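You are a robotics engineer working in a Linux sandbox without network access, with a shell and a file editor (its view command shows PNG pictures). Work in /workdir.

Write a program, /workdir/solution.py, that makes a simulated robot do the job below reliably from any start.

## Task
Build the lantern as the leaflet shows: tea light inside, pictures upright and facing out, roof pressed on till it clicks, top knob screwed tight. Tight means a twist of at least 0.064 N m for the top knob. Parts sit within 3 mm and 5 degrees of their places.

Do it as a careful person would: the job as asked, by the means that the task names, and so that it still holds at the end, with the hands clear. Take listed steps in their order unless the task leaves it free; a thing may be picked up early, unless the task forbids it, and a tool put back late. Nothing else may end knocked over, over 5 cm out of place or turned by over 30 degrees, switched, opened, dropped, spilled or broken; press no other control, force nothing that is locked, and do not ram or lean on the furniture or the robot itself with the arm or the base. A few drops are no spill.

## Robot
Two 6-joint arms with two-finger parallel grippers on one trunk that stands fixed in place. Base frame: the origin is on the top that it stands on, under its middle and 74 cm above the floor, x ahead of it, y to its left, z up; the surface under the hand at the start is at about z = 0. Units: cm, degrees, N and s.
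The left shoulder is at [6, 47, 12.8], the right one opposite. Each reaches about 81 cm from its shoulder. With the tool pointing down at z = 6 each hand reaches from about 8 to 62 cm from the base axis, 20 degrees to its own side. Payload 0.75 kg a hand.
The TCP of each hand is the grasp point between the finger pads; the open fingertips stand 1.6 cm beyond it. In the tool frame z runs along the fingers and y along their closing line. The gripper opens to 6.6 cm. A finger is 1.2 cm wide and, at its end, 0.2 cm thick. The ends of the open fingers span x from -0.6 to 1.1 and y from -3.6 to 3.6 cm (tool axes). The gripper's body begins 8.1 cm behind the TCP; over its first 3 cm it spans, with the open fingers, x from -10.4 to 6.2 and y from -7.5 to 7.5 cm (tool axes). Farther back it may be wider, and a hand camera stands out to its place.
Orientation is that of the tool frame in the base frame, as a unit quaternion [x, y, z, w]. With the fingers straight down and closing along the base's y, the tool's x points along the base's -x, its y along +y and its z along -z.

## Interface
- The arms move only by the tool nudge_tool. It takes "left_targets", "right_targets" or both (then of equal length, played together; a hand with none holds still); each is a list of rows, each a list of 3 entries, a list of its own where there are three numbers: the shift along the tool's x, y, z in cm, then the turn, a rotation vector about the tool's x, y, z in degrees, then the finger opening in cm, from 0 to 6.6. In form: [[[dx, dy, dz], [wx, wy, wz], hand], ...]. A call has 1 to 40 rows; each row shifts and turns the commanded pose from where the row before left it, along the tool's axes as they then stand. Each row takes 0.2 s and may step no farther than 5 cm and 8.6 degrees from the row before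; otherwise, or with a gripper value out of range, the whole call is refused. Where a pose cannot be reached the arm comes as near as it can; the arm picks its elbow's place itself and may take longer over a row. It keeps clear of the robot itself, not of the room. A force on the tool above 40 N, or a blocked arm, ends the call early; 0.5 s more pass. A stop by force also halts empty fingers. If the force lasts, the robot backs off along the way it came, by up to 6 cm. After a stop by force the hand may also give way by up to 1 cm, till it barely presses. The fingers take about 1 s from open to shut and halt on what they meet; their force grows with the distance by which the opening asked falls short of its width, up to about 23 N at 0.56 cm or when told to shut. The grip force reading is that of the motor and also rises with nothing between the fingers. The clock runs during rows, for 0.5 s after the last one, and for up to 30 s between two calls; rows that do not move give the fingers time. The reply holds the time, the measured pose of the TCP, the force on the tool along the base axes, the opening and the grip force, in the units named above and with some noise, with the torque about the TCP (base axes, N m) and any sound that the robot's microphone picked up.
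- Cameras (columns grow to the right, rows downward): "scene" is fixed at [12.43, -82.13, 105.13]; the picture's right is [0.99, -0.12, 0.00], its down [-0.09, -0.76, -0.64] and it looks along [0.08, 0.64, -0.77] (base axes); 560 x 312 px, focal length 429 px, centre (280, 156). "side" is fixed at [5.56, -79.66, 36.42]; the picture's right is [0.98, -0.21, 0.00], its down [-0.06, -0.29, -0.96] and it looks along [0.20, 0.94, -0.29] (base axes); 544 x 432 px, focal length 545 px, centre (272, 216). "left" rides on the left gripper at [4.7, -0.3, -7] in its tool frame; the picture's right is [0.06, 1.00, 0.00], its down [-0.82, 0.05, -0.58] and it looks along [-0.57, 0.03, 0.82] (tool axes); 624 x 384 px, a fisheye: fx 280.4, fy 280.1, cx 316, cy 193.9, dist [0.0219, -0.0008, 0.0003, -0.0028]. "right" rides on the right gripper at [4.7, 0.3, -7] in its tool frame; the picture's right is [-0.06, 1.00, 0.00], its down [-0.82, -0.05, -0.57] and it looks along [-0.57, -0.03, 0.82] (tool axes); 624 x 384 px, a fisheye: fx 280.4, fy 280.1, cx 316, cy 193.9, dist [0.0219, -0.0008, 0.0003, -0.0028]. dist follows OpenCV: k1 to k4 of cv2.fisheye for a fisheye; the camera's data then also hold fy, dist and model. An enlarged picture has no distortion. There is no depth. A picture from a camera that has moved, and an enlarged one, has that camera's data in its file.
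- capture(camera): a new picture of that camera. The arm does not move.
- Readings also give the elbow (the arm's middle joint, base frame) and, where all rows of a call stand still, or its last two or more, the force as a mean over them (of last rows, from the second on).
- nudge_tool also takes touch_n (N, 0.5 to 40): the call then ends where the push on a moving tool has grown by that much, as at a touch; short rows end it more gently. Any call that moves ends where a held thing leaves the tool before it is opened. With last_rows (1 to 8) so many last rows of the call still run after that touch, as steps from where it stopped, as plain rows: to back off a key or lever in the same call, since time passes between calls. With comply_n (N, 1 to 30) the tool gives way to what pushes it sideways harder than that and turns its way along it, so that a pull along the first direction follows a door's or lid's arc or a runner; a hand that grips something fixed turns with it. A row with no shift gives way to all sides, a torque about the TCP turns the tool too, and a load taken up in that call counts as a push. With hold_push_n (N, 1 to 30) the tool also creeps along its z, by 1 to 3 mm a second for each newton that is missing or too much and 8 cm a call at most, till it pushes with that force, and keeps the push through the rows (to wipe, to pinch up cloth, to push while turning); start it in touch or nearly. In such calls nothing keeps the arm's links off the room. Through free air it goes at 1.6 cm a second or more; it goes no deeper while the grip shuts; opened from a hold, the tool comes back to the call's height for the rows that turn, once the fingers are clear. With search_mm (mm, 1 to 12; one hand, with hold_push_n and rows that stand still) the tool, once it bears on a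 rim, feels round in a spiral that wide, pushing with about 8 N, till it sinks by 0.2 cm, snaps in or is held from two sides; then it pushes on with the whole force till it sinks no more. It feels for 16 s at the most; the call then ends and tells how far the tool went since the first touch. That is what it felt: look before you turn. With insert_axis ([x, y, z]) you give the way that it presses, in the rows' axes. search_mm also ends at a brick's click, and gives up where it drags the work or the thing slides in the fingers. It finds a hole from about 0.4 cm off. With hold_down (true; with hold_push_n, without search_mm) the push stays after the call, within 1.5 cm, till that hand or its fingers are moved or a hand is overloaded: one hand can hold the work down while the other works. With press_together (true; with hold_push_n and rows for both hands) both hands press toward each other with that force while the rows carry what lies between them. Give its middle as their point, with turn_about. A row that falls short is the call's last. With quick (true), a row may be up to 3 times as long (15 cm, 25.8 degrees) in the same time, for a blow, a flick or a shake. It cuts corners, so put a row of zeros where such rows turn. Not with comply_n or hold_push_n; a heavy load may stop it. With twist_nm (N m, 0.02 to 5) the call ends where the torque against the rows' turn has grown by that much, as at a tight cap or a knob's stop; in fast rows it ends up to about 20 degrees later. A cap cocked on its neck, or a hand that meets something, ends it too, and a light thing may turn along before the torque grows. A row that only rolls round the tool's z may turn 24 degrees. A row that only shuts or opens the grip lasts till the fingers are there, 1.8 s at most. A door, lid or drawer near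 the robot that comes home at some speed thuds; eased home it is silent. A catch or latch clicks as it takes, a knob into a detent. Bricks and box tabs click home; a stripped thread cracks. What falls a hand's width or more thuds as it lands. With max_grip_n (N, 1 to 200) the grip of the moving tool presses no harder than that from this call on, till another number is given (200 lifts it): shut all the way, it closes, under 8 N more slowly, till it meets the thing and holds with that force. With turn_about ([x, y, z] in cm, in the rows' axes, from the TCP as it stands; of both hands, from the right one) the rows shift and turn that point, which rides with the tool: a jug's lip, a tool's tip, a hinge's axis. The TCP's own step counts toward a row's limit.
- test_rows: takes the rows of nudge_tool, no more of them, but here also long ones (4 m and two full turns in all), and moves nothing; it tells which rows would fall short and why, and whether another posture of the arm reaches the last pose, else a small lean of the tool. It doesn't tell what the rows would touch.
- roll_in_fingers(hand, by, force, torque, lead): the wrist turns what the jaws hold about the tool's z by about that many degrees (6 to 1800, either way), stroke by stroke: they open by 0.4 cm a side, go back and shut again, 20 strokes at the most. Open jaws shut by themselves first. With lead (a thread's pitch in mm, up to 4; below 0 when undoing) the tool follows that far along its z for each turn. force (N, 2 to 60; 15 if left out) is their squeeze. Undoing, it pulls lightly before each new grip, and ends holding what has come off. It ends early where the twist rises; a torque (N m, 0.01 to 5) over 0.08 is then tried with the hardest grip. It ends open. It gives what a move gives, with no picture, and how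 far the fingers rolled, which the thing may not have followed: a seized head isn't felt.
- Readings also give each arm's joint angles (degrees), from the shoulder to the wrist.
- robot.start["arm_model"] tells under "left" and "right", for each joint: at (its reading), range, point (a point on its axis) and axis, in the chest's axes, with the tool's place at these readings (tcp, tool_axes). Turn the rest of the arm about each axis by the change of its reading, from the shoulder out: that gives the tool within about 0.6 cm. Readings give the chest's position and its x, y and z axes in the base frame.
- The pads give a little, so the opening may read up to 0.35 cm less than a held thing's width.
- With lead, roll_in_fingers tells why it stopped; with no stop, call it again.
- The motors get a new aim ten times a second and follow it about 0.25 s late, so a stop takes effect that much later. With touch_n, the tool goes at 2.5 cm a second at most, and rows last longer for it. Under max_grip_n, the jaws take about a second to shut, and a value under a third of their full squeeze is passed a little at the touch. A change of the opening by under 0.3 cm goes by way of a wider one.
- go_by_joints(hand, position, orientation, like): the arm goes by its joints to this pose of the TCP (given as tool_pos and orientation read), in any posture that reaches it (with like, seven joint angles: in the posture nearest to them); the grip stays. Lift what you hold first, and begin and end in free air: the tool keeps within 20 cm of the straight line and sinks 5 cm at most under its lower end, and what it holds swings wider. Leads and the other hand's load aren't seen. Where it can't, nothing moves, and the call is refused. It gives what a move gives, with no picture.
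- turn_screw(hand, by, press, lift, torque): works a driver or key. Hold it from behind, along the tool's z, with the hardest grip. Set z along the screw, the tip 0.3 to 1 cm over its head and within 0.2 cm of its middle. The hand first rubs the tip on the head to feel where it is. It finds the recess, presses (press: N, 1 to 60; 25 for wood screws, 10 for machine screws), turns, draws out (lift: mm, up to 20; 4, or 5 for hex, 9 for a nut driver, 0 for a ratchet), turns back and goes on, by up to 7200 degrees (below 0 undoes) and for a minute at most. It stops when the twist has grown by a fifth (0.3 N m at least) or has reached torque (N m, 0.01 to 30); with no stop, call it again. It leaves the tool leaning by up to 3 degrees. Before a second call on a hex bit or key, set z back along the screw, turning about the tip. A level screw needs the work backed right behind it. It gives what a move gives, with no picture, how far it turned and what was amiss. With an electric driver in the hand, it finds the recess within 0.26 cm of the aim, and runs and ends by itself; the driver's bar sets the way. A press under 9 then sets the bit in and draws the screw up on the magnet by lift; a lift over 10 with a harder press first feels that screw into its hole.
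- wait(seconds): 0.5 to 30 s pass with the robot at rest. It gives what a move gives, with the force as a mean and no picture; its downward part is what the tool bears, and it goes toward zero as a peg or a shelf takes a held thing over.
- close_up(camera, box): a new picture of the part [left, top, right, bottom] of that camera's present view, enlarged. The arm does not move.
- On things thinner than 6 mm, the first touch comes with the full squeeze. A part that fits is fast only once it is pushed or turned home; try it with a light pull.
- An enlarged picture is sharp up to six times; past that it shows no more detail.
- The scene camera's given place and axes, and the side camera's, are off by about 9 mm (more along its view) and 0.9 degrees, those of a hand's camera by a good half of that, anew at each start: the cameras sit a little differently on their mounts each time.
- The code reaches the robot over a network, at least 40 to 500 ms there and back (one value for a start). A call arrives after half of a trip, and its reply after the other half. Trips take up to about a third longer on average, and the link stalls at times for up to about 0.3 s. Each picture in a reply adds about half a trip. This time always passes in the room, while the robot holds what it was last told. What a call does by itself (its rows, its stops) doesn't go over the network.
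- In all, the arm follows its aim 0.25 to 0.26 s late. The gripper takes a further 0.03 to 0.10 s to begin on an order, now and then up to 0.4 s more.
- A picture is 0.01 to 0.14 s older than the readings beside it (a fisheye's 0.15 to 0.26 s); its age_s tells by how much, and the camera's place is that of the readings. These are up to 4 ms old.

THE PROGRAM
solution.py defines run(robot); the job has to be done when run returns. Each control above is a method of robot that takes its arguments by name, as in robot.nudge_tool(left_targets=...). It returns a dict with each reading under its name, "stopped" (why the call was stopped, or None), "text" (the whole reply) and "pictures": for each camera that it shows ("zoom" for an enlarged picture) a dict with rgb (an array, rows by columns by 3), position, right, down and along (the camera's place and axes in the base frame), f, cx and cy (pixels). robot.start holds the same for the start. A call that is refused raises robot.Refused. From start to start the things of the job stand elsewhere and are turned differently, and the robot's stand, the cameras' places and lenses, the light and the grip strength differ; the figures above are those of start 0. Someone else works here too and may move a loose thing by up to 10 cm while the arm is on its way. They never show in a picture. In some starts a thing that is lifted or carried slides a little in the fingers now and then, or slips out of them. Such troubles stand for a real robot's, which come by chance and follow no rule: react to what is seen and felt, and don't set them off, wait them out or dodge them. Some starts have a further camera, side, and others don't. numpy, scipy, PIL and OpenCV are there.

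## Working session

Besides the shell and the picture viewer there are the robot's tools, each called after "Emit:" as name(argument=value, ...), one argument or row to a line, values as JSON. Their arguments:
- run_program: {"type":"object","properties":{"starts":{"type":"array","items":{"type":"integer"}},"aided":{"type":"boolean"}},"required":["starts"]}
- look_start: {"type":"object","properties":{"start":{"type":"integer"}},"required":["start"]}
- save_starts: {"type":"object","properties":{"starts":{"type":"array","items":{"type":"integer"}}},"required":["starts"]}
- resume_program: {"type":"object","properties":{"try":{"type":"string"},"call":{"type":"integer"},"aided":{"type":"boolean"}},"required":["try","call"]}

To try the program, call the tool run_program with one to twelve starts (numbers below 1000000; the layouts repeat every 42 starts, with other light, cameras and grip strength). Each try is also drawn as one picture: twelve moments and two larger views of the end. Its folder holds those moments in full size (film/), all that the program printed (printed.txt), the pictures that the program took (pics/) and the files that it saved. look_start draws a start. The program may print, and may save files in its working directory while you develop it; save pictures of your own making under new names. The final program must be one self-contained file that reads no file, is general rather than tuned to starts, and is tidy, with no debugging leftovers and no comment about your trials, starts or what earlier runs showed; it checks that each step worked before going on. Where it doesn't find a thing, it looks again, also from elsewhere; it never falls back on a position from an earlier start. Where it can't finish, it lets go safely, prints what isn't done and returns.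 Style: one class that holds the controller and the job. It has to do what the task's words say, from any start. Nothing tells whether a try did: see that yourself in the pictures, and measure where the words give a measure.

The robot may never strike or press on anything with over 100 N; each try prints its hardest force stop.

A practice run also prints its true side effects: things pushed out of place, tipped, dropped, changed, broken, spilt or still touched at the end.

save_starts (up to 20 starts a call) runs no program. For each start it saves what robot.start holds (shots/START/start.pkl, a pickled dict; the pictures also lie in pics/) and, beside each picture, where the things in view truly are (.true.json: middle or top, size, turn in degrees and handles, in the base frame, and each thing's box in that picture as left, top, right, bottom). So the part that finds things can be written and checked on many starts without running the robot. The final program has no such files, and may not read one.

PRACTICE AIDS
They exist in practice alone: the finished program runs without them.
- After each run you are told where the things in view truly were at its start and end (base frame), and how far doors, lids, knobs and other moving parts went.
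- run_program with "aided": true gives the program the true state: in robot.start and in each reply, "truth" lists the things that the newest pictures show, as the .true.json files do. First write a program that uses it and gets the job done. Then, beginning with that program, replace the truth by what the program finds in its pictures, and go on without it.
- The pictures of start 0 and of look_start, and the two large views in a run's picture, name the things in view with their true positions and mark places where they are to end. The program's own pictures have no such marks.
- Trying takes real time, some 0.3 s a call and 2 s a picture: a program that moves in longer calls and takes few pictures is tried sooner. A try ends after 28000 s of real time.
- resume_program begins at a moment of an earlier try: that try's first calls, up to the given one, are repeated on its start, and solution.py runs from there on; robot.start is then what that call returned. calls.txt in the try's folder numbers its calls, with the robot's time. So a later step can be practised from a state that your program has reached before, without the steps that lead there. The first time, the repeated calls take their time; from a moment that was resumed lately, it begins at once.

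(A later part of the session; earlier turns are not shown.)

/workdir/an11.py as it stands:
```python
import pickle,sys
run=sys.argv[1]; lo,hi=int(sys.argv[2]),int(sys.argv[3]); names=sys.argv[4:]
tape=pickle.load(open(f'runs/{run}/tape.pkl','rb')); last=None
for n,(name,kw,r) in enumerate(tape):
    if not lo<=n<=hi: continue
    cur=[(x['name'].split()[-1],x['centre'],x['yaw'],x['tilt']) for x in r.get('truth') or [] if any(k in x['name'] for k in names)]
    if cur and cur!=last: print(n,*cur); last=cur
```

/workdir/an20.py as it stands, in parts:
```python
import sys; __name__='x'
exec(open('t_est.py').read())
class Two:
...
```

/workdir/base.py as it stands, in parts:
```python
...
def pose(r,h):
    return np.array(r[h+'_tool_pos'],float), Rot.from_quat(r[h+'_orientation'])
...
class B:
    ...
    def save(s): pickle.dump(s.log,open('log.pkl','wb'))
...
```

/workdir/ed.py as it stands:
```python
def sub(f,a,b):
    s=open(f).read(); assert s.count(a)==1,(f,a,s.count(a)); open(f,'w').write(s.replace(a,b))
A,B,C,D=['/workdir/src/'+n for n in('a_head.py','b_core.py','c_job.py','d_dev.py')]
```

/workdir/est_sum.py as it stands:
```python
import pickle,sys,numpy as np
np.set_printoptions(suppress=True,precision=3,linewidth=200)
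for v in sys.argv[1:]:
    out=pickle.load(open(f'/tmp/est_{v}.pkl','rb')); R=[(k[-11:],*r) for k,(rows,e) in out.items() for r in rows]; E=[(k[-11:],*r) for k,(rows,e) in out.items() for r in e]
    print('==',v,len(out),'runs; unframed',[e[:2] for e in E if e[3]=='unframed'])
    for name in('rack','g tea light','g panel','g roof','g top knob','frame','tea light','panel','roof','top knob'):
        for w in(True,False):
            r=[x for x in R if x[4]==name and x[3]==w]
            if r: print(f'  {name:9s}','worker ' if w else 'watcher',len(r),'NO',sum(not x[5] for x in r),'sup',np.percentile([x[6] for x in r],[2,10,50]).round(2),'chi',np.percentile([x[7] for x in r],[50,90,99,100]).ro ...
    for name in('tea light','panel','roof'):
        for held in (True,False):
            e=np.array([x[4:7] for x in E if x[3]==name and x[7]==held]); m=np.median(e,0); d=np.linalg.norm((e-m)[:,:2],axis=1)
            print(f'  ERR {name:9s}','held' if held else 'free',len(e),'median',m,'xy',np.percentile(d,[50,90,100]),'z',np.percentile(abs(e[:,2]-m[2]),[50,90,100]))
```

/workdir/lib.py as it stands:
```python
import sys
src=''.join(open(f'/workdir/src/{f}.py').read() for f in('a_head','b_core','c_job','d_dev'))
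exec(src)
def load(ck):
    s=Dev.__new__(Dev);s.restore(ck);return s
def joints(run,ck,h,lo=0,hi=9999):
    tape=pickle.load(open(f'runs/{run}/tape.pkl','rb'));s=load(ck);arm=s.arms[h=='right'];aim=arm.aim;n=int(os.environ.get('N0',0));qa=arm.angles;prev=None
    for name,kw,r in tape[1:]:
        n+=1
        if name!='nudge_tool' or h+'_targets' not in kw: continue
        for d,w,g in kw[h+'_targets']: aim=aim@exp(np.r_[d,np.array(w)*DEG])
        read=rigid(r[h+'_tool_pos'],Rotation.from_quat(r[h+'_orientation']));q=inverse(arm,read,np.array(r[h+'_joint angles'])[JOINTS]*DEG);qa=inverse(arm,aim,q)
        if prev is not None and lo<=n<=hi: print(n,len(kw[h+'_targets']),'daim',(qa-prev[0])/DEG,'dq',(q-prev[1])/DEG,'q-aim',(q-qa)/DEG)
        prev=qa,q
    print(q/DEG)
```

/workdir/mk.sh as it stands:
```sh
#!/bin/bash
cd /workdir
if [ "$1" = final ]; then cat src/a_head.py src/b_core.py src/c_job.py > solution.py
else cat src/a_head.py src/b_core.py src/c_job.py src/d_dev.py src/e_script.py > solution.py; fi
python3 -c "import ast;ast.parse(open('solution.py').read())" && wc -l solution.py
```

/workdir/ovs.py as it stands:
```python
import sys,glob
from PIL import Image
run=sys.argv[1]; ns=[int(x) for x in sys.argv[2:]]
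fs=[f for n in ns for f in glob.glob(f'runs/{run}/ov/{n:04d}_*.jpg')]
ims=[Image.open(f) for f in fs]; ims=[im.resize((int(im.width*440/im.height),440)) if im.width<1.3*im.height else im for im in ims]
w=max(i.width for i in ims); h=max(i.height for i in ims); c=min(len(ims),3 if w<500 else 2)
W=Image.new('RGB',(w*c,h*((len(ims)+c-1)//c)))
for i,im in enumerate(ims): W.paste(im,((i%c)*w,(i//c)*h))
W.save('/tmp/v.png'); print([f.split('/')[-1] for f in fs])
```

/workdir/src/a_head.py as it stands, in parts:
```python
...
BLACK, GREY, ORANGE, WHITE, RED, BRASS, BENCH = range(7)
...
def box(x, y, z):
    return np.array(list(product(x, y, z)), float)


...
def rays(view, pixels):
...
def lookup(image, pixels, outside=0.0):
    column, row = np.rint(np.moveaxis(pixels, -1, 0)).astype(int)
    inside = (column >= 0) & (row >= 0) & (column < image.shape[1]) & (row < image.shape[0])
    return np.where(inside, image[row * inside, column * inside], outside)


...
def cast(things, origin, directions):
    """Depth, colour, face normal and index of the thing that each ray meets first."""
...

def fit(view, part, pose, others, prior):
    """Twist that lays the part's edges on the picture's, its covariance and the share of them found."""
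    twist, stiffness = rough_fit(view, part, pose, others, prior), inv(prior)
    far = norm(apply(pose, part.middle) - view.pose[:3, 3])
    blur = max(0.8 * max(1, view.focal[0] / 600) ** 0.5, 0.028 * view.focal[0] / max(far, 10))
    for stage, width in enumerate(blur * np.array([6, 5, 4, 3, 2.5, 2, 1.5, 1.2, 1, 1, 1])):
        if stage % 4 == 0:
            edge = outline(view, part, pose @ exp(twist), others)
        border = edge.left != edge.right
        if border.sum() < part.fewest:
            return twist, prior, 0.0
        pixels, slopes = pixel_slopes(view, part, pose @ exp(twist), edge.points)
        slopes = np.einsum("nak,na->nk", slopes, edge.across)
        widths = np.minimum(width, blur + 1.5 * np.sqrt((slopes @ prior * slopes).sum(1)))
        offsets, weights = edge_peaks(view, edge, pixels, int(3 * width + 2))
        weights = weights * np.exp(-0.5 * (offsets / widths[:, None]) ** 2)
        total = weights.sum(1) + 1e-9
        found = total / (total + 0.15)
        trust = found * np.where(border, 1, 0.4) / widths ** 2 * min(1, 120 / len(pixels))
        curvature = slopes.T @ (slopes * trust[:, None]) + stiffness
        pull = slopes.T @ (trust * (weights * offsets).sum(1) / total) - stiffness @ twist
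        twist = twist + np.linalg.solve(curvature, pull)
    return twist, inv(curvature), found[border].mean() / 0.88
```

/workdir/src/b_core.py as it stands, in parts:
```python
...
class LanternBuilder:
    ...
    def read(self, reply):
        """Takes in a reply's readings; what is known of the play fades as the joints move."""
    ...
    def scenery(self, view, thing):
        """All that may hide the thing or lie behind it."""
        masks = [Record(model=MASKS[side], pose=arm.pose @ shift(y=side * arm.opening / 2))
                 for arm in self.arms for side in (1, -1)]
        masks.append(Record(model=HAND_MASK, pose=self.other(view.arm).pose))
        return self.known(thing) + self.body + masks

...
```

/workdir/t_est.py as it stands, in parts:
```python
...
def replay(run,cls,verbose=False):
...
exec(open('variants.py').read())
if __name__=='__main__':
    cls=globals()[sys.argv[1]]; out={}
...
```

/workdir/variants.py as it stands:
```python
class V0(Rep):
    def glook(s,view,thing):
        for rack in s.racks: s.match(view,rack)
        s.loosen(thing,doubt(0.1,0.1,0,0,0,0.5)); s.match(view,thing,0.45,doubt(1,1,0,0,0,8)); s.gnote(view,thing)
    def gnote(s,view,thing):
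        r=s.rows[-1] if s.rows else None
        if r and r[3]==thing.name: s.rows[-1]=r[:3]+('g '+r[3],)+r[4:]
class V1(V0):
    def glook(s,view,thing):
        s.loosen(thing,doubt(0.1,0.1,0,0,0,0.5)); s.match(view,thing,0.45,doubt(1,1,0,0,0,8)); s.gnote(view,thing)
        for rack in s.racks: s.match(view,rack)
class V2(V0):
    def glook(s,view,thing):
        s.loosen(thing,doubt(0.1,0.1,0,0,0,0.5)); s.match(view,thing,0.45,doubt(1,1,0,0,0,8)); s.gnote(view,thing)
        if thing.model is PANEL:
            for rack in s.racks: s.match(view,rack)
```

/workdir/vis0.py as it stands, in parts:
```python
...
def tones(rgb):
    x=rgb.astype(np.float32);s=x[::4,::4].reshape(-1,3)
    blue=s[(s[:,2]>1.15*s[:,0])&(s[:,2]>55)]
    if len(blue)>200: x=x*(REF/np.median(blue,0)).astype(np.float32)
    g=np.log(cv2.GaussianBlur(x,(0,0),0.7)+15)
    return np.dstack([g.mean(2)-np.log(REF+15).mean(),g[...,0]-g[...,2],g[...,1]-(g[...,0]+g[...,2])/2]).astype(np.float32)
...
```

```bash
cd /workdir && python3 ovs.py 033_start38 48 49 57 58 64 65; sed -n '/## \[.*grasp tea/,/checkpoint s2/p' runs/033_start38/log.txt | cut -c1-190 | tail -42;  python3 an11.py 033_start38 40 75 light
```

```text
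['0048_right.jpg', '0049_left.jpg', '0057_right.jpg', '0058_left.jpg', '0064_right.jpg', '0065_left.jpg']
    st[44]  1.00 off [-0.25 -0.27  0.03 -0.78  0.6   0.09] lag [-0.08  0.22  0.45] F [-0.6, -2.6, -3.1] 3.59
    st[45]  4.00 off [-0.27 -0.15  3.22 -1.66  1.24  0.07] lag [0.09 0.26 1.3 ] F [1.0, 0.5, -6.3] 3.59
   m[48] r f581 frame     ok sup 0.80 n 439 chi 0 [ 0.04 -0.02 -0.11 -0.03  0.09 -0.11]
   m[48] r f581 tea light ok sup 0.79 n 129 chi 0 [ 0.06 -0.   -0.01  0.33  0.31  0.  ]
   m[49] l f603 frame     ok sup 0.81 n 709 chi 0 [-0.1  -0.25  0.32 -0.41  0.05  0.32]
   m[49] l f603 tea light ok sup 0.52 n 96 chi 0 [ 0.05 -0.    0.02 -0.79  0.26  0.01]
   W[49] tea light True [-0.18 -0.22 10.87  0.05 -0.15  0.06] hand [ 0.29 -0.    2.53] [ -5.22  -0.25 -57.06]
## [49] line_up
    st[50] -2.00 off [-0.03  0.24  9.45  0.5  -0.17  0.25] lag [ 0.17 -0.11 -0.49] F [0.4, 1.9, 3.8] 3.59
    st[51] -2.00 off [-0.01  0.13  7.31  0.49 -0.19  0.16] lag [ 0.18 -0.13 -0.36] F [-0.1, 0.7, 4.1] 3.59
    st[52] -2.00 off [ 0.17  0.01  5.37 -0.3   0.05 -0.28] lag [ 0.   -0.11 -0.41] F [0.9, 0.2, 3.4] 3.59
    st[53] -2.00 off [ 0.18 -0.03  3.45 -0.19  0.03 -0.35] lag [-0.11 -0.08 -0.5 ] F [0.9, 2.1, 4.1] 3.59
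    st[54] -1.11 off [ 0.07  0.01  2.25  0.23 -0.24  0.18] lag [-0.08 -0.09 -0.41] F [-0.3, 1.4, 2.7] 3.59
    st[55] -0.39 off [ 0.08 -0.    1.87  0.23 -0.24  0.06] lag [-0.13 -0.08 -0.43] F [1.1, 1.6, 3.1] 3.59
    st[56] -0.20 off [-0.04 -0.05  1.53 -0.1   0.35  0.16] lag [-0.08 -0.03 -0.28] F [-1.7, -3.0, 1.6] 3.59
   m[57] r f386 frame     ok sup 0.50 n 285 chi 4 [ 0.58 -0.08 -0.23  0.27  0.08 -1.59]
   m[57] r f386 tea light ok sup 0.79 n 128 chi 0 [ 0.01  0.01  0.01  0.53 -1.07  0.01]
   m[58] l f893 frame     ok sup 0.74 n 485 chi 0 [ 0.04  0.04  0.02  0.05 -0.14  0.08]
   m[58] l f893 tea light ok sup 0.55 n 89 chi 1 [-0.04 -0.06 -0.01 -0.57  0.18 -0.08]
   W[58] tea light True [-0.08 -0.01  1.45 -0.05  0.08  0.16] hand [ 0.3  -0.01  2.52] [ -5.1   -0.28 -57.07]
    st[59] -0.30 off [-0.1   0.    1.27 -0.05  0.07  0.15] lag [-0.02 -0.04 -0.4 ] F [-0.3, 0.4, 3.2] 3.59
    st[60] -0.30 off [-0.02  0.05  1.08 -0.05  0.07  0.15] lag [-0.04 -0.1  -0.5 ] F [0.3, 1.6, 4.1] 3.59
    st[61] -0.30 off [ 0.07 -0.11  0.51 -0.04 -0.05 -0.33] lag [-0.11  0.03 -0.23] F [-1.9, -6.4, 1.6] 3.59
    st[62] -0.20 off [ 0.06 -0.11  0.48 -0.05 -0.05 -0.22] lag [-0.15  0.09 -0.4 ] F [-2.8, -9.3, 2.9] 3.59
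    st[63] -0.20 off [ 0.06 -0.13  0.2  -0.28  0.08 -0.  ] lag [-0.16  0.12 -0.32] F [-2.3, -4.4, 3.5] 3.59
   m[64] r f384 frame     ok sup 0.80 n 227 chi 0 [-0.02 -0.05  0.02  0.02 -0.19 -0.24]
   m[64] r f384 tea light ok sup 0.77 n 101 chi 0 [-0.12  0.03  0.12  0.21  0.36  0.04]
   m[65] l f893 frame     ok sup 0.70 n 450 chi 0 [-0.01 -0.02 -0.02  0.12 -0.11 -0.25]
   m[65] l f893 tea light NO sup 0.34 n 69 chi 1 [ 0.08  0.02 -0.03 -0.43  2.26  0.02]
   W[65] tea light True [ 0.04 -0.07  0.21 -0.22  0.16  0.14] hand [0.33 0.   2.48] [ -5.11  -0.33 -57.07]
    st[66] -0.20 off [ 0.06  0.04  0.06  0.    0.03 -0.08] lag [-0.2   0.06 -0.37] F [0.3, 0.2, 5.2] 3.59
    st[67] -0.20 off [ 0.07  0.07  0.05  0.    0.03 -0.08] lag [-0.25  0.   -0.56] F [0.5, 2.5, 7.9] 3.59
    st[68] -0.20 off [ 0.08  0.1   0.05  0.22 -0.09  0.03] lag [-0.27 -0.03 -0.76] F [2.8, 6.1, 12.1] 3.59
## [68] leave [ 0.08  0.1   0.05  0.22 -0.09  0.03]
    st[71]  1.00 off [-0.05 -0.41  0.   -1.13  0.39 -0.04] lag [-0.18  0.51  1.1 ] F [0.2, -1.3, -5.2] 5.68
    st[72] 10.00 off [-0.3  -0.07  9.69 -1.36  0.3  -0.14] lag [0.1  0.37 1.45] F [0.9, 1.1, -4.9] 5.72
   m[73] r f559 frame     ok sup 0.80 n 622 chi 0 [-0.01 -0.01 -0.07 -0.04 -0.11 -0.03]
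   m[73] r f559 tea light ok sup 0.98 n 134 chi 7 [-0.02 -0.04  0.17  0.05  0.25  0.  ]
   m[74] l f893 frame     ok sup 0.78 n 667 chi 0 [-0.06 -0.02  0.    0.04  0.07 -0.18]
   m[74] l f893 tea light ok sup 0.74 n 87 chi 0 [ 0.05 -0.05 -0.1  -0.24 -0.45 -0.  ]
   W[74] tea light True [ 0.02 -0.05  0.08 -0.02  0.15  0.01] hand [ 0.88  0.44 12.17] [ -4.86  -1.74 -57.06]
== checkpoint s2 call 74 clock 145.1
40 ('light', [37.7, -4.5, 2.0], 124.0, 0)
44 ('light', [37.5, -4.8, 2.0], 124.0, 1)
45 ('light', [37.5, -4.7, 5.2], 124.0, 2)
46 ('light', [24.3, -0.3, 14.6], 124.0, 0)
47 ('light', [24.3, -0.2, 14.6], 124.0, 0)
50 ('light', [24.5, 0.2, 13.1], 124.0, 1)
51 ('light', [24.5, 0.2, 11.0], 124.0, 1)
52 ('light', [24.7, 0.1, 9.0], 124.0, 0)
53 ('light', [24.6, 0.0, 7.1], 124.0, 0)
54 ('light', [24.5, 0.1, 5.9], 124.0, 1)
55 ('light', [24.5, 0.1, 5.6], 124.0, 1)
56 ('light', [24.4, 0.0, 5.2], 124.0, 0)
59 ('light', [24.4, 0.0, 5.0], 124.0, 0)
60 ('light', [24.5, 0.1, 4.8], 124.0, 0)
61 ('light', [24.6, -0.1, 4.2], 124.0, 0)
63 ('light', [24.5, -0.1, 4.0], 124.0, 0)
64 ('light', [24.5, -0.1, 3.9], 124.0, 0)
66 ('light', [24.6, 0.0, 3.8], 124.0, 0)
68 ('light', [24.6, 0.1, 3.8], 124.0, 0)
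69 ('light', [24.6, 0.0, 3.8], 124.0, 0)
70 ('light', [24.5, -0.1, 3.8], 124.0, 0)
```

View /tmp/v.png

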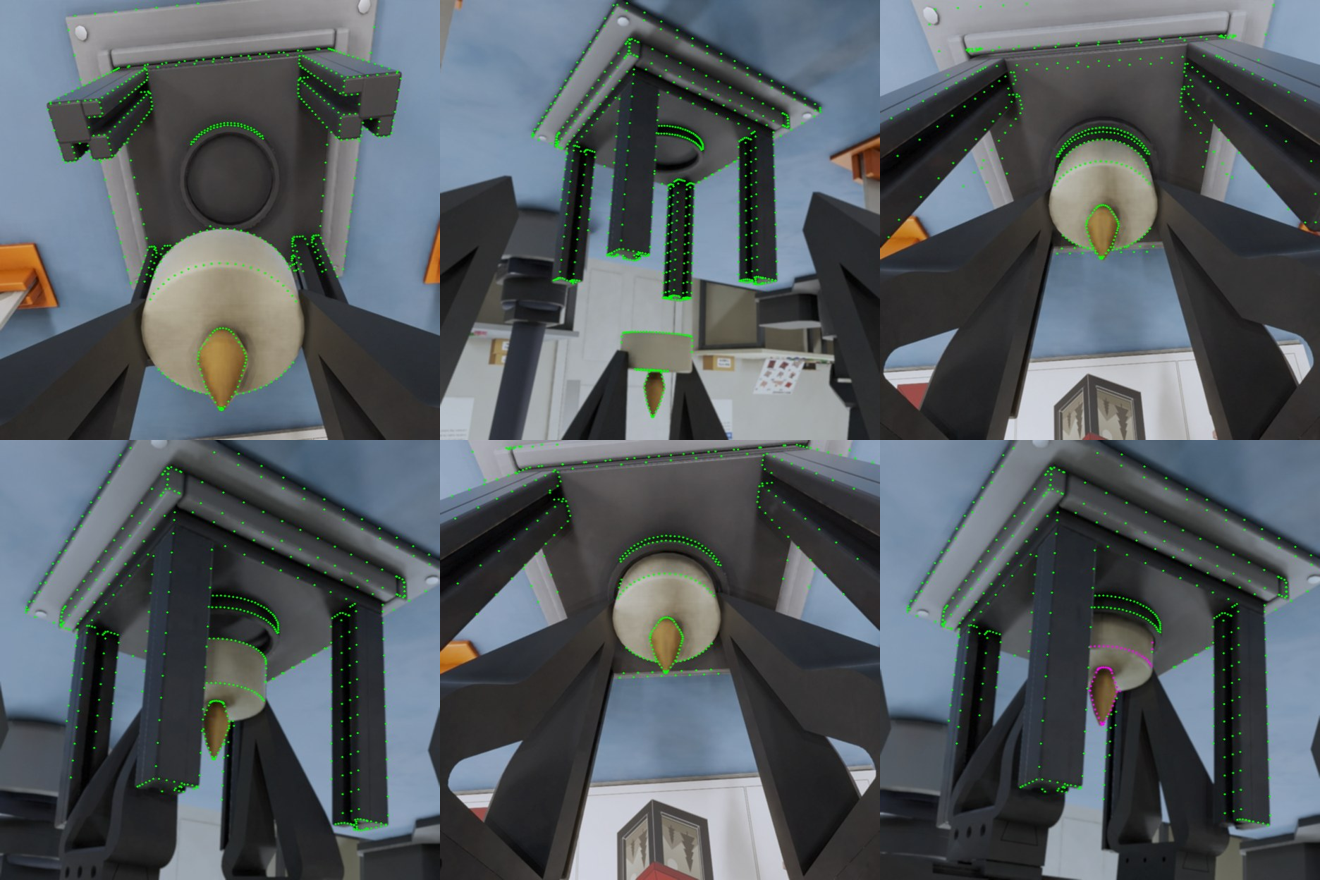

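```bash
cd /workdir && cat > an25.py <<'E'
exec(open('t_est.py').read().split("if __name__")[0])
import collections
R=[]
class T(V1):
    def match(s,view,thing,*a,**k):
        ok=super().match(view,thing,*a,**k)
        if thing is s.frame and ok and view.fisheye is None:
            px=box(np.arange(5,view.size[0]-5,9),np.arange(5,view.size[1]-5,9),[0])[:,:2]
            d,c,nrm,own=cast([thing]+s.scenery(view,thing),view.pose[:3,3],rays(view,px))
            t=lookup(view.tones[...,0],px); r=[]
            for col in(BLACK,GREY):
                m=(own==0)&(c==col); r+=list(np.percentile(t[m],[10,50,90])) if m.sum()>20 else [np.nan]*3
            R.append((s.run,s.robot.n,s.stage,view.arm is s.worker,s.rows[-1][5],*r))
        return ok
for run in sys.argv[1:]:
    T.run=int(run.split('start')[1]); replay(os.path.basename(run),T)
R=np.array(R,float); np.save('/tmp/tones.npy',R)
for w in(1,0):
  for st in(1,2,6):
    m=(R[:,3]==w)&((R[:,2]==st)|((st==2)&(R[:,2]<6)&(R[:,2]>1)))
    if m.any(): print('worker' if w else 'watcher',st,m.sum(),'black90',np.nanpercentile(R[m,7],[10,50,90,100]),'black50',np.nanpercentile(R[m,6],[10,50,90,100]),'grey50',np.nanpercentile(R[m,9],[0,10,50,90,100]),'grey90',np.nanpercentile(R[m,10],[50,90,100]))
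print(R[np.argsort(R[:,4])[:14]])
E
ON=1 python3 an25.py runs/033_*
```

```text
worker 1 30 black90 [-0.61 -0.41 -0.19 -0.14] black50 [-1.16 -0.92 -0.78 -0.73] grey50 [-0.34 -0.18 -0.02  0.11  0.34] grey90 [0.2  0.28 0.43]
worker 2 123 black90 [-0.58 -0.42 -0.17  0.18] black50 [-1.05 -0.87 -0.67 -0.6 ] grey50 [-0.29 -0.17 -0.01  0.13  0.16] grey90 [0.23 0.35 0.46]
watcher 1 32 black90 [-0.76 -0.68 -0.64 -0.61] black50 [-1.23 -1.05 -0.88 -0.85] grey50 [-0.57 -0.55 -0.1  -0.01  0.  ] grey90 [0.12 0.16 0.18]
watcher 2 129 black90 [-0.75 -0.67 -0.49 -0.35] black50 [-1.19 -1.04 -0.93 -0.86] grey50 [-0.57 -0.32 -0.11  0.03  0.13] grey90 [0.09 0.19 0.3 ]
watcher 6 25 black90 [-0.83 -0.73 -0.66 -0.61] black50 [-1.12 -1.03 -0.94 -0.91] grey50 [-0.27 -0.21 -0.13 -0.    0.04] grey90 [0.1  0.19 0.22]
[[ 19.   260.     5.     1.     0.42  -1.49  -0.93  -0.44  -0.66   0.1    0.34]
 [ 37.   163.     3.     1.     0.47  -1.45  -1.03  -0.42  -0.73   0.14   0.31]
 [ 19.    61.     1.     1.     0.5   -1.46  -0.94  -0.29  -0.     0.22   0.3 ]
 [ 38.   289.     5.     1.     0.5   -1.84  -1.14  -0.48  -1.03  -0.16   0.09]
 [ 37.   214.     4.     1.     0.51  -1.76  -0.89  -0.49  -1.01  -0.06   0.26]
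 [ 39.   254.     5.     1.     0.52  -1.51  -1.    -0.33  -0.47  -0.04   0.31]
 [ 38.   267.     5.     1.     0.52  -1.86  -1.12  -0.44  -0.89  -0.2    0.06]
 [ 26.    59.     1.     1.     0.52  -1.68  -1.16  -0.6   -0.92  -0.34   0.1 ]
 [ 38.   262.     5.     1.     0.53  -1.87  -1.13  -0.53  -0.86  -0.2    0.07]
 [ 37.   261.     5.     1.     0.53  -1.87  -1.19  -0.51  -0.74  -0.17   0.03]
 [ 38.    57.     1.     1.     0.53  -1.62  -1.08  -0.55  -0.58   0.04   0.2 ]
 [ 39.   211.     4.     1.     0.54  -1.49  -1.01  -0.49  -0.52  -0.07   0.08]
 [ 30.   298.     5.     0.     0.55  -1.87  -1.19  -0.65  -0.94  -0.27   0.1 ]
 [ 37.   267.     5.     1.     0.55  -1.92  -1.26  -0.55  -0.61  -0.18   0.06]]
```

```bash
cd /workdir && cat >> variants.py <<'E'
_rough=rough_fit; _fit0=_fit
def both(view,part,pose,others,prior):
    global rough_fit
    rough_fit=_rough; a=_fit0(view,part,pose,others,prior)
    if a[2]>=0.85 or a[2]==0: return a
    rough_fit=lambda *x: np.zeros(6); b=_fit0(view,part,pose,others,prior); rough_fit=_rough
    sc=lambda r: r[2]-0.004*r[0]@np.linalg.solve(prior,r[0])
    if abs(sc(a)-sc(b))>0.04: print('   DIFF',round(a[2],2),round(b[2],2),file=sys.stderr) if os.environ.get('DIFF') else None
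    return max(a,b,key=sc)
class V3(V1):
    def prepare(s):
        global _fit; _fit=both
E
(DIFF=1 ON=1 python3 t_est.py V3 runs/033_* 2>&1 | tr '\n' ' ' & ON=1 V=1 python3 t_est.py V1 runs/033_start38 2>&1 | grep -E "m\[(48|49|57|58|64|65)\]|ERR" | head -18; wait);  python3 est_sum.py V3
```

```text
   m[48] r frame     ok sup 0.79 chi 0 [ 0.04 -0.03 -0.11 -0.04  0.09 -0.11]
   m[48] r tea light ok sup 0.78 chi 0 [ 0.06 -0.   -0.01  0.31  0.31 -0.  ]
   m[49] l frame     ok sup 0.81 chi 0 [-0.1  -0.25  0.32 -0.4   0.05  0.32]
   m[49] l tea light ok sup 0.58 chi 1 [ 0.02  0.    0.01 -0.17  0.07  0.01]
   ERR [ 0.01 -0.02  0.25]
   m[57] r frame     ok sup 0.53 chi 3 [ 0.57 -0.23 -0.33 -0.67 -0.02 -0.57]
   m[57] r tea light ok sup 0.79 chi 0 [ 0.01  0.01  0.01  0.52 -0.88  0.01]
   m[58] l frame     ok sup 0.74 chi 0 [ 0.04  0.03  0.01 -0.01 -0.07  0.06]
   m[58] l tea light NO sup 0.04 chi 1 [ 0.   -0.02  0.02  0.07 -0.    0.02]
   ERR [-0.48  0.17  0.75]
   m[64] r frame     ok sup 0.62 chi 0 [-0.05 -0.05  0.08 -0.27 -0.03 -0.58]
   m[64] r tea light ok sup 0.64 chi 0 [-0.09  0.02  0.1   0.2  -0.    0.03]
   m[65] l frame     ok sup 0.70 chi 0 [-0.   -0.03 -0.01  0.08 -0.12 -0.23]
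   m[65] l tea light NO sup 0.15 chi 4 [ 0.   -0.03  0.05  0.12 -0.04  0.01]
   ERR [-0.37  0.19  0.69]
   ERR [0.02 0.05 0.27]
   ERR [0.06 0.04 0.28]
   ERR [0.03 0.07 0.35]
   DIFF 0.5 0.75    DIFF 0.79 0.62    DIFF 0.75 0.77    DIFF 0.85 0.91    DIFF 0.45 0.58    DIFF 0.74 0.79    DIFF 0.72 0.55    DIFF 0.62 0.79    DIFF 0.65 0.68    DIFF 0.7 0.64    DIFF 0.84 0.77    DIFF 0.59 0.65    DIFF 0.6 0.64    DIFF 0.59 0.64    DIFF 0.57 0.63    DIFF 0.58 0.65    DIFF 0.52 0.71    DIFF 0.57 0.6    DIFF 0.53 0.6    DIFF 0.68 0.59    DIFF 0.71 0.56    DIFF 0.72 0.21    DIFF 0.72 0.18    DIFF 0.53 0.64    DIFF 0.57 0.61    DIFF 0.63 0.67    DIFF 0.71 0.8    DIFF 0.76 0.7    DIFF 0.84 0.93    DIFF 0.67 0.63    DIFF 0.64 0.74    DIFF 0.77 0.61    DIFF 0.78 0.61    DIFF 0.79 0.68    DIFF 0.79 0.68    DIFF 0.76 0.82    DIFF 0.79 0.54    DIFF 0.79 0.49    DIFF 0.8 0.13    DIFF 0.83 0.74    DIFF 0.82 0.75    DIFF 0.74 0.62    DIFF 0.78 0.62    DIFF 0.49 0.67    DIFF 0.4 0.23    DIFF 0.72 0.34    DIFF 0.66 0.71    DIFF 0.8 0.89    DIFF 0.8 0.73    DIFF 0.57 0.62    DIFF 0.57 0.45    DIFF 0.6 0.45    DIFF 0.84 0.98    DIFF 0.59 0.53    DIFF 0.66 0.54    DIFF 0.42 0.56    DIFF 0.48 0.56    DIFF 0.43 0.53    DIFF 0.5 0.62    DIFF 0.72 0.77    DIFF 0.56 0.73    DIFF 0.52 0.73    DIFF 0.52 0.56    DIFF 0.66 0.58    DIFF 0.71 0.64    DIFF 0.67 0.62    DIFF 0.56 0.66    DIFF 0.69 0.8    DIFF 0.5 0.6    DIFF 0.49 0.6    DIFF 0.48 0.58 == V3 8 runs; unframed []
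  rack      worker  153 NO 12 sup [0.37 0.71 0.94] chi [ 2.  5. 11. 22.]
  rack      watcher 9 NO 1 sup [0.23 0.56 0.78] chi [0. 1. 1. 1.]
  g tea light worker  26 NO 0 sup [0.78 0.83 0.9 ] chi [1. 2. 2. 2.]
  g panel   worker  96 NO 0 sup [0.84 0.89 0.96] chi [0. 1. 4. 5.]
  g roof    worker  24 NO 0 sup [0.94 0.95 0.98] chi [0. 1. 3. 4.]
  g top knob worker  26 NO 0 sup [0.71 0.73 0.8 ] chi [0. 1. 2. 2.]
  frame     worker  162 NO 2 sup [0.5  0.57 0.71] chi [ 0.  1.  2. 14.]
  frame     watcher 196 NO 1 sup [0.59 0.7  0.83] chi [0. 1. 4. 4.]
  tea light worker  32 NO 0 sup [0.59 0.71 0.82] chi [0. 2. 6. 7.]
  tea light watcher 28 NO 5 sup [0.28 0.53 0.73] chi [ 4. 18. 27. 27.]
  panel     worker  133 NO 0 sup [0.85 0.91 0.99] chi [ 0.  1.  8. 21.]
  panel     watcher 133 NO 0 sup [0.67 0.78 0.9 ] chi [ 1.  3.  9. 21.]
  roof      worker  31 NO 0 sup [0.83 0.89 1.  ] chi [ 0.  4. 14. 17.]
  roof      watcher 31 NO 0 sup [0.72 0.77 0.85] chi [1. 2. 4. 4.]
  top knob  worker  5 NO 0 sup [0.69 0.72 0.79] chi [0. 0. 0. 0.]
  top knob  watcher 5 NO 0 sup [0.73 0.75 0.88] chi [1. 2. 2. 2.]
  ERR tea light held 24 median [-0.003 -0.012  0.28 ] xy [0.052 0.127 0.199] z [0.046 0.127 0.337]
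  ERR tea light free 8 median [-0.024  0.02   0.299] xy [0.053 0.084 0.117] z [0.024 0.14  0.185]
  ERR panel     held 97 median [-0.004  0.009  0.285] xy [0.066 0.115 0.142] z [0.034 0.075 0.119]
  ERR panel     free 32 median [0.001 0.018 0.203] xy [0.056 0.103 0.136] z [0.011 0.037 0.086]
  ERR roof      held 17 median [-0.01  -0.031  0.337] xy [0.064 0.102 0.117] z [0.038 0.068 0.126]
  ERR roof      free 8 median [-0.005  0.003  0.355] xy [0.05  0.073 0.102] z [0.024 0.126 0.205]
```

```bash
cd /workdir && cp -r src src_bak5 && (ON=1 python3 t_est.py V1 runs/032_* > /tmp/v1.txt 2>&1 &  ON=1 python3 t_est.py V3 runs/032_* >/tmp/v3.txt 2>&1; wait); cat /tmp/v1.txt /tmp/v3.txt | tail; python3 est_sum.py V1 V3
```

```text
Still running in the background as job /tmp/bash_jobs.1000/8c1fb4c0b370 (pid 8703).
```

```bash
cat /tmp/bash_jobs.1000/8c1fb4c0b370/stdout
```

```text
== V1 12 runs; unframed []
  rack      worker  227 NO 9 sup [0.43 0.78 0.94] chi [2. 5. 9. 9.]
  rack      watcher 33 NO 3 sup [0.38 0.58 0.83] chi [1. 2. 4. 4.]
  g tea light worker  31 NO 1 sup [0.49 0.83 0.93] chi [ 1.  2. 11. 15.]
  g panel   worker  135 NO 0 sup [0.88 0.9  0.97] chi [0. 1. 3. 7.]
  g roof    worker  33 NO 0 sup [0.91 0.94 0.98] chi [1. 3. 3. 4.]
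  g top knob worker  33 NO 0 sup [0.64 0.7  0.83] chi [1. 2. 2. 2.]
  frame     worker  254 NO 12 sup [0.46 0.56 0.72] chi [0. 1. 4. 6.]
  frame     watcher 306 NO 0 sup [0.57 0.65 0.77] chi [0. 1. 3. 6.]
  tea light worker  39 NO 3 sup [0.09 0.7  0.8 ] chi [ 0.  4. 18. 25.]
  tea light watcher 38 NO 17 sup [0.1  0.18 0.75] chi [ 6. 32. 42. 43.]
  panel     worker  200 NO 2 sup [0.83 0.9  0.99] chi [0. 1. 6. 8.]
  panel     watcher 210 NO 14 sup [0.34 0.53 0.78] chi [ 1.  4. 16. 22.]
  roof      worker  39 NO 0 sup [0.87 0.94 0.99] chi [1. 3. 8. 9.]
  roof      watcher 45 NO 0 sup [0.7  0.74 0.84] chi [ 0.  3.  8. 10.]
  top knob  worker  7 NO 0 sup [0.54 0.68 0.85] chi [0. 2. 4. 4.]
  top knob  watcher 7 NO 0 sup [0.68 0.73 0.87] chi [0. 2. 2. 2.]
  ERR tea light held 28 median [-0.047  0.025  0.281] xy [0.101 0.416 4.452] z [0.043 0.164 0.485]
  ERR tea light free 11 median [-0.091  0.003  0.401] xy [0.057 0.184 4.407] z [0.092 0.147 0.174]
  ERR panel     held 156 median [-0.015  0.002  0.27 ] xy [0.058 0.12  1.03 ] z [0.03  0.074 1.174]
  ERR panel     free 46 median [-0.016  0.039  0.202] xy [0.056 0.109 4.818] z [0.007 0.036 0.715]
  ERR roof      held 24 median [-0.038 -0.026  0.349] xy [0.074 0.123 0.175] z [0.032 0.082 0.105]
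  ERR roof      free 11 median [-0.035  0.004  0.319] xy [0.046 0.067 0.086] z [0.023 0.052 0.06 ]
== V3 12 runs; unframed []
  rack      worker  227 NO 8 sup [0.45 0.79 0.94] chi [ 2.  5. 10. 19.]
  rack      watcher 33 NO 3 sup [0.37 0.58 0.83] chi [1. 2. 4. 4.]
  g tea light worker  31 NO 1 sup [0.47 0.83 0.93] chi [1. 2. 2. 3.]
  g panel   worker  135 NO 0 sup [0.87 0.9  0.97] chi [0. 1. 3. 4.]
  g roof    worker  33 NO 0 sup [0.91 0.95 0.98] chi [1. 3. 4. 4.]
  g top knob worker  33 NO 0 sup [0.67 0.71 0.83] chi [0. 2. 2. 2.]
  frame     worker  254 NO 6 sup [0.5  0.59 0.73] chi [0. 1. 3. 6.]
  frame     watcher 306 NO 0 sup [0.57 0.65 0.77] chi [0. 1. 3. 6.]
  tea light worker  39 NO 3 sup [0.04 0.7  0.81] chi [ 0.  3. 10. 12.]
  tea light watcher 38 NO 8 sup [0.12 0.53 0.79] chi [ 2. 24. 31. 33.]
  panel     worker  197 NO 1 sup [0.85 0.91 0.99] chi [ 0.  1.  6. 13.]
  panel     watcher 210 NO 11 sup [0.39 0.61 0.78] chi [ 0.  3. 14. 17.]
  roof      worker  39 NO 0 sup [0.87 0.95 0.99] chi [ 1.  3.  9. 10.]
  roof      watcher 45 NO 0 sup [0.69 0.74 0.84] chi [0. 4. 6. 6.]
  top knob  worker  7 NO 0 sup [0.54 0.68 0.87] chi [0. 0. 1. 1.]
  top knob  watcher 7 NO 0 sup [0.68 0.73 0.87] chi [0. 2. 2. 2.]
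  ERR tea light held 28 median [ 0.019 -0.012  0.252] xy [0.058 0.311 4.385] z [0.033 0.121 0.192]
  ERR tea light free 11 median [-0.082  0.002  0.304] xy [0.052 0.176 4.398] z [0.076 0.136 0.163]
  ERR panel     held 156 median [-0.01  -0.     0.275] xy [0.056 0.104 0.819] z [0.03  0.074 0.732]
  ERR panel     free 46 median [-0.018  0.038  0.201] xy [0.053 0.111 4.807] z [0.01  0.038 0.687]
  ERR roof      held 24 median [-0.035 -0.022  0.347] xy [0.078 0.128 0.173] z [0.037 0.08  0.105]
  ERR roof      free 11 median [-0.028  0.003  0.321] xy [0.045 0.078 0.09 ] z [0.029 0.049 0.055]
```

```bash
cd /workdir && python3 - <<'E'
exec(open('ed.py').read())
sub(A,'''def fit(view, part, pose, others, prior):
    """Twist that lays the part's edges on the picture's, its covariance and the share of them found."""
    twist, stiffness = rough_fit(view, part, pose, others, prior), inv(prior)
''','''def fine_fit(view, part, pose, others, prior, twist):
    """Twist that lays the part's edges on the picture's, its covariance and the share of them found."""
    stiffness = inv(prior)
''')
s=open(A).read().rstrip('\n')+'''


def fit(view, part, pose, others, prior):
    """The better of two fine fits: one begun where the colours suggest, one at the expected pose."""
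    start = rough_fit(view, part, pose, others, prior)
    fits = [fine_fit(view, part, pose, others, prior, start)]
    if fits[0][2] < 0.85 and start.any():
        fits.append(fine_fit(view, part, pose, others, prior, np.zeros(6)))
    return max(fits, key=lambda found: found[2] - 0.004 * found[0] @ np.linalg.solve(prior, found[0]))
'''
open(A,'w').write(s)
s=open('variants.py').read(); open('variants.py','w').write(s[:s.index('_rough=')])
E
./mk.sh; cat t_survey.py | head -40
```

```text
1588 solution.py
exec(open('lib.py').read())
import glob,json,sys,io,contextlib
from PIL import Image
def pic(f):
    d=json.load(open(f)); d['rgb']=np.array(Image.open(f[:-5]+'.png').convert('RGB')); return d
class Fake:
    Refused=KeyError
    def __init__(s,run):
        s.tape=pickle.load(open(f'runs/{run}/tape.pkl','rb')); s.start=dict(s.tape[0][2]); s.n=0; s.truth=s.start.get('truth')
        s.start['pictures']={c:pic(f'runs/{run}/pics/000_{c}.json') for c in ('left','right')}
        files=[f for f in sorted(glob.glob(f'runs/{run}/pics/*.json')) if 'true' not in f and '/000_' not in f]
        s.stops=[]; last=None
        for name,kw,r in s.tape[1:]:
            if name=='nudge_tool': last=r
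            elif name=='capture':
                f=files.pop(0); s.stops.append((kw['camera'],last,r,f))
            elif name=='close_up': files.pop(0)
        s.last=s.start
    def capture(s,camera):
        cam,_,r,f=s.cur; assert cam==camera; r=dict(r); r['pictures']={cam:pic(f)}; s.n=int(os.path.basename(f)[:3]); return r
class Off(Dev):
    def look(s,arm,points=None,margin=0):
        if points is None: s.v=super().look(arm)
        return s.v
    def look_out(s,arm,pose):
        if not s.robot.stops: raise RuntimeError('out of views')
        s.robot.cur=s.robot.stops.pop(0); assert s.robot.cur[0]==arm.name
        s.read(s.robot.cur[1]); return s.take_stock(arm)
def evaluate(run,verbose=False,limit=8):
    rob=Fake(run); rob.stops=rob.stops[:limit]; s=Off(rob); buf=io.StringIO(); t0=time.process_time()
    with contextlib.redirect_stdout(sys.stdout if verbose else buf):
        try: s.survey(); ok='ok'
        except RuntimeError as e: ok=str(e)
    tr={}
    for name,kw,r in rob.tape[:20]:
        for t in r.get('truth') or []: tr[(t['name'],*t['centre'])]=t
    out=[]
    for t in s.things:
        key={'frame':'frame','panel':'panel','tea light':'tea light','roof':'roof','top knob':'knob'}.get(t.name)
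        if not key: continue
```

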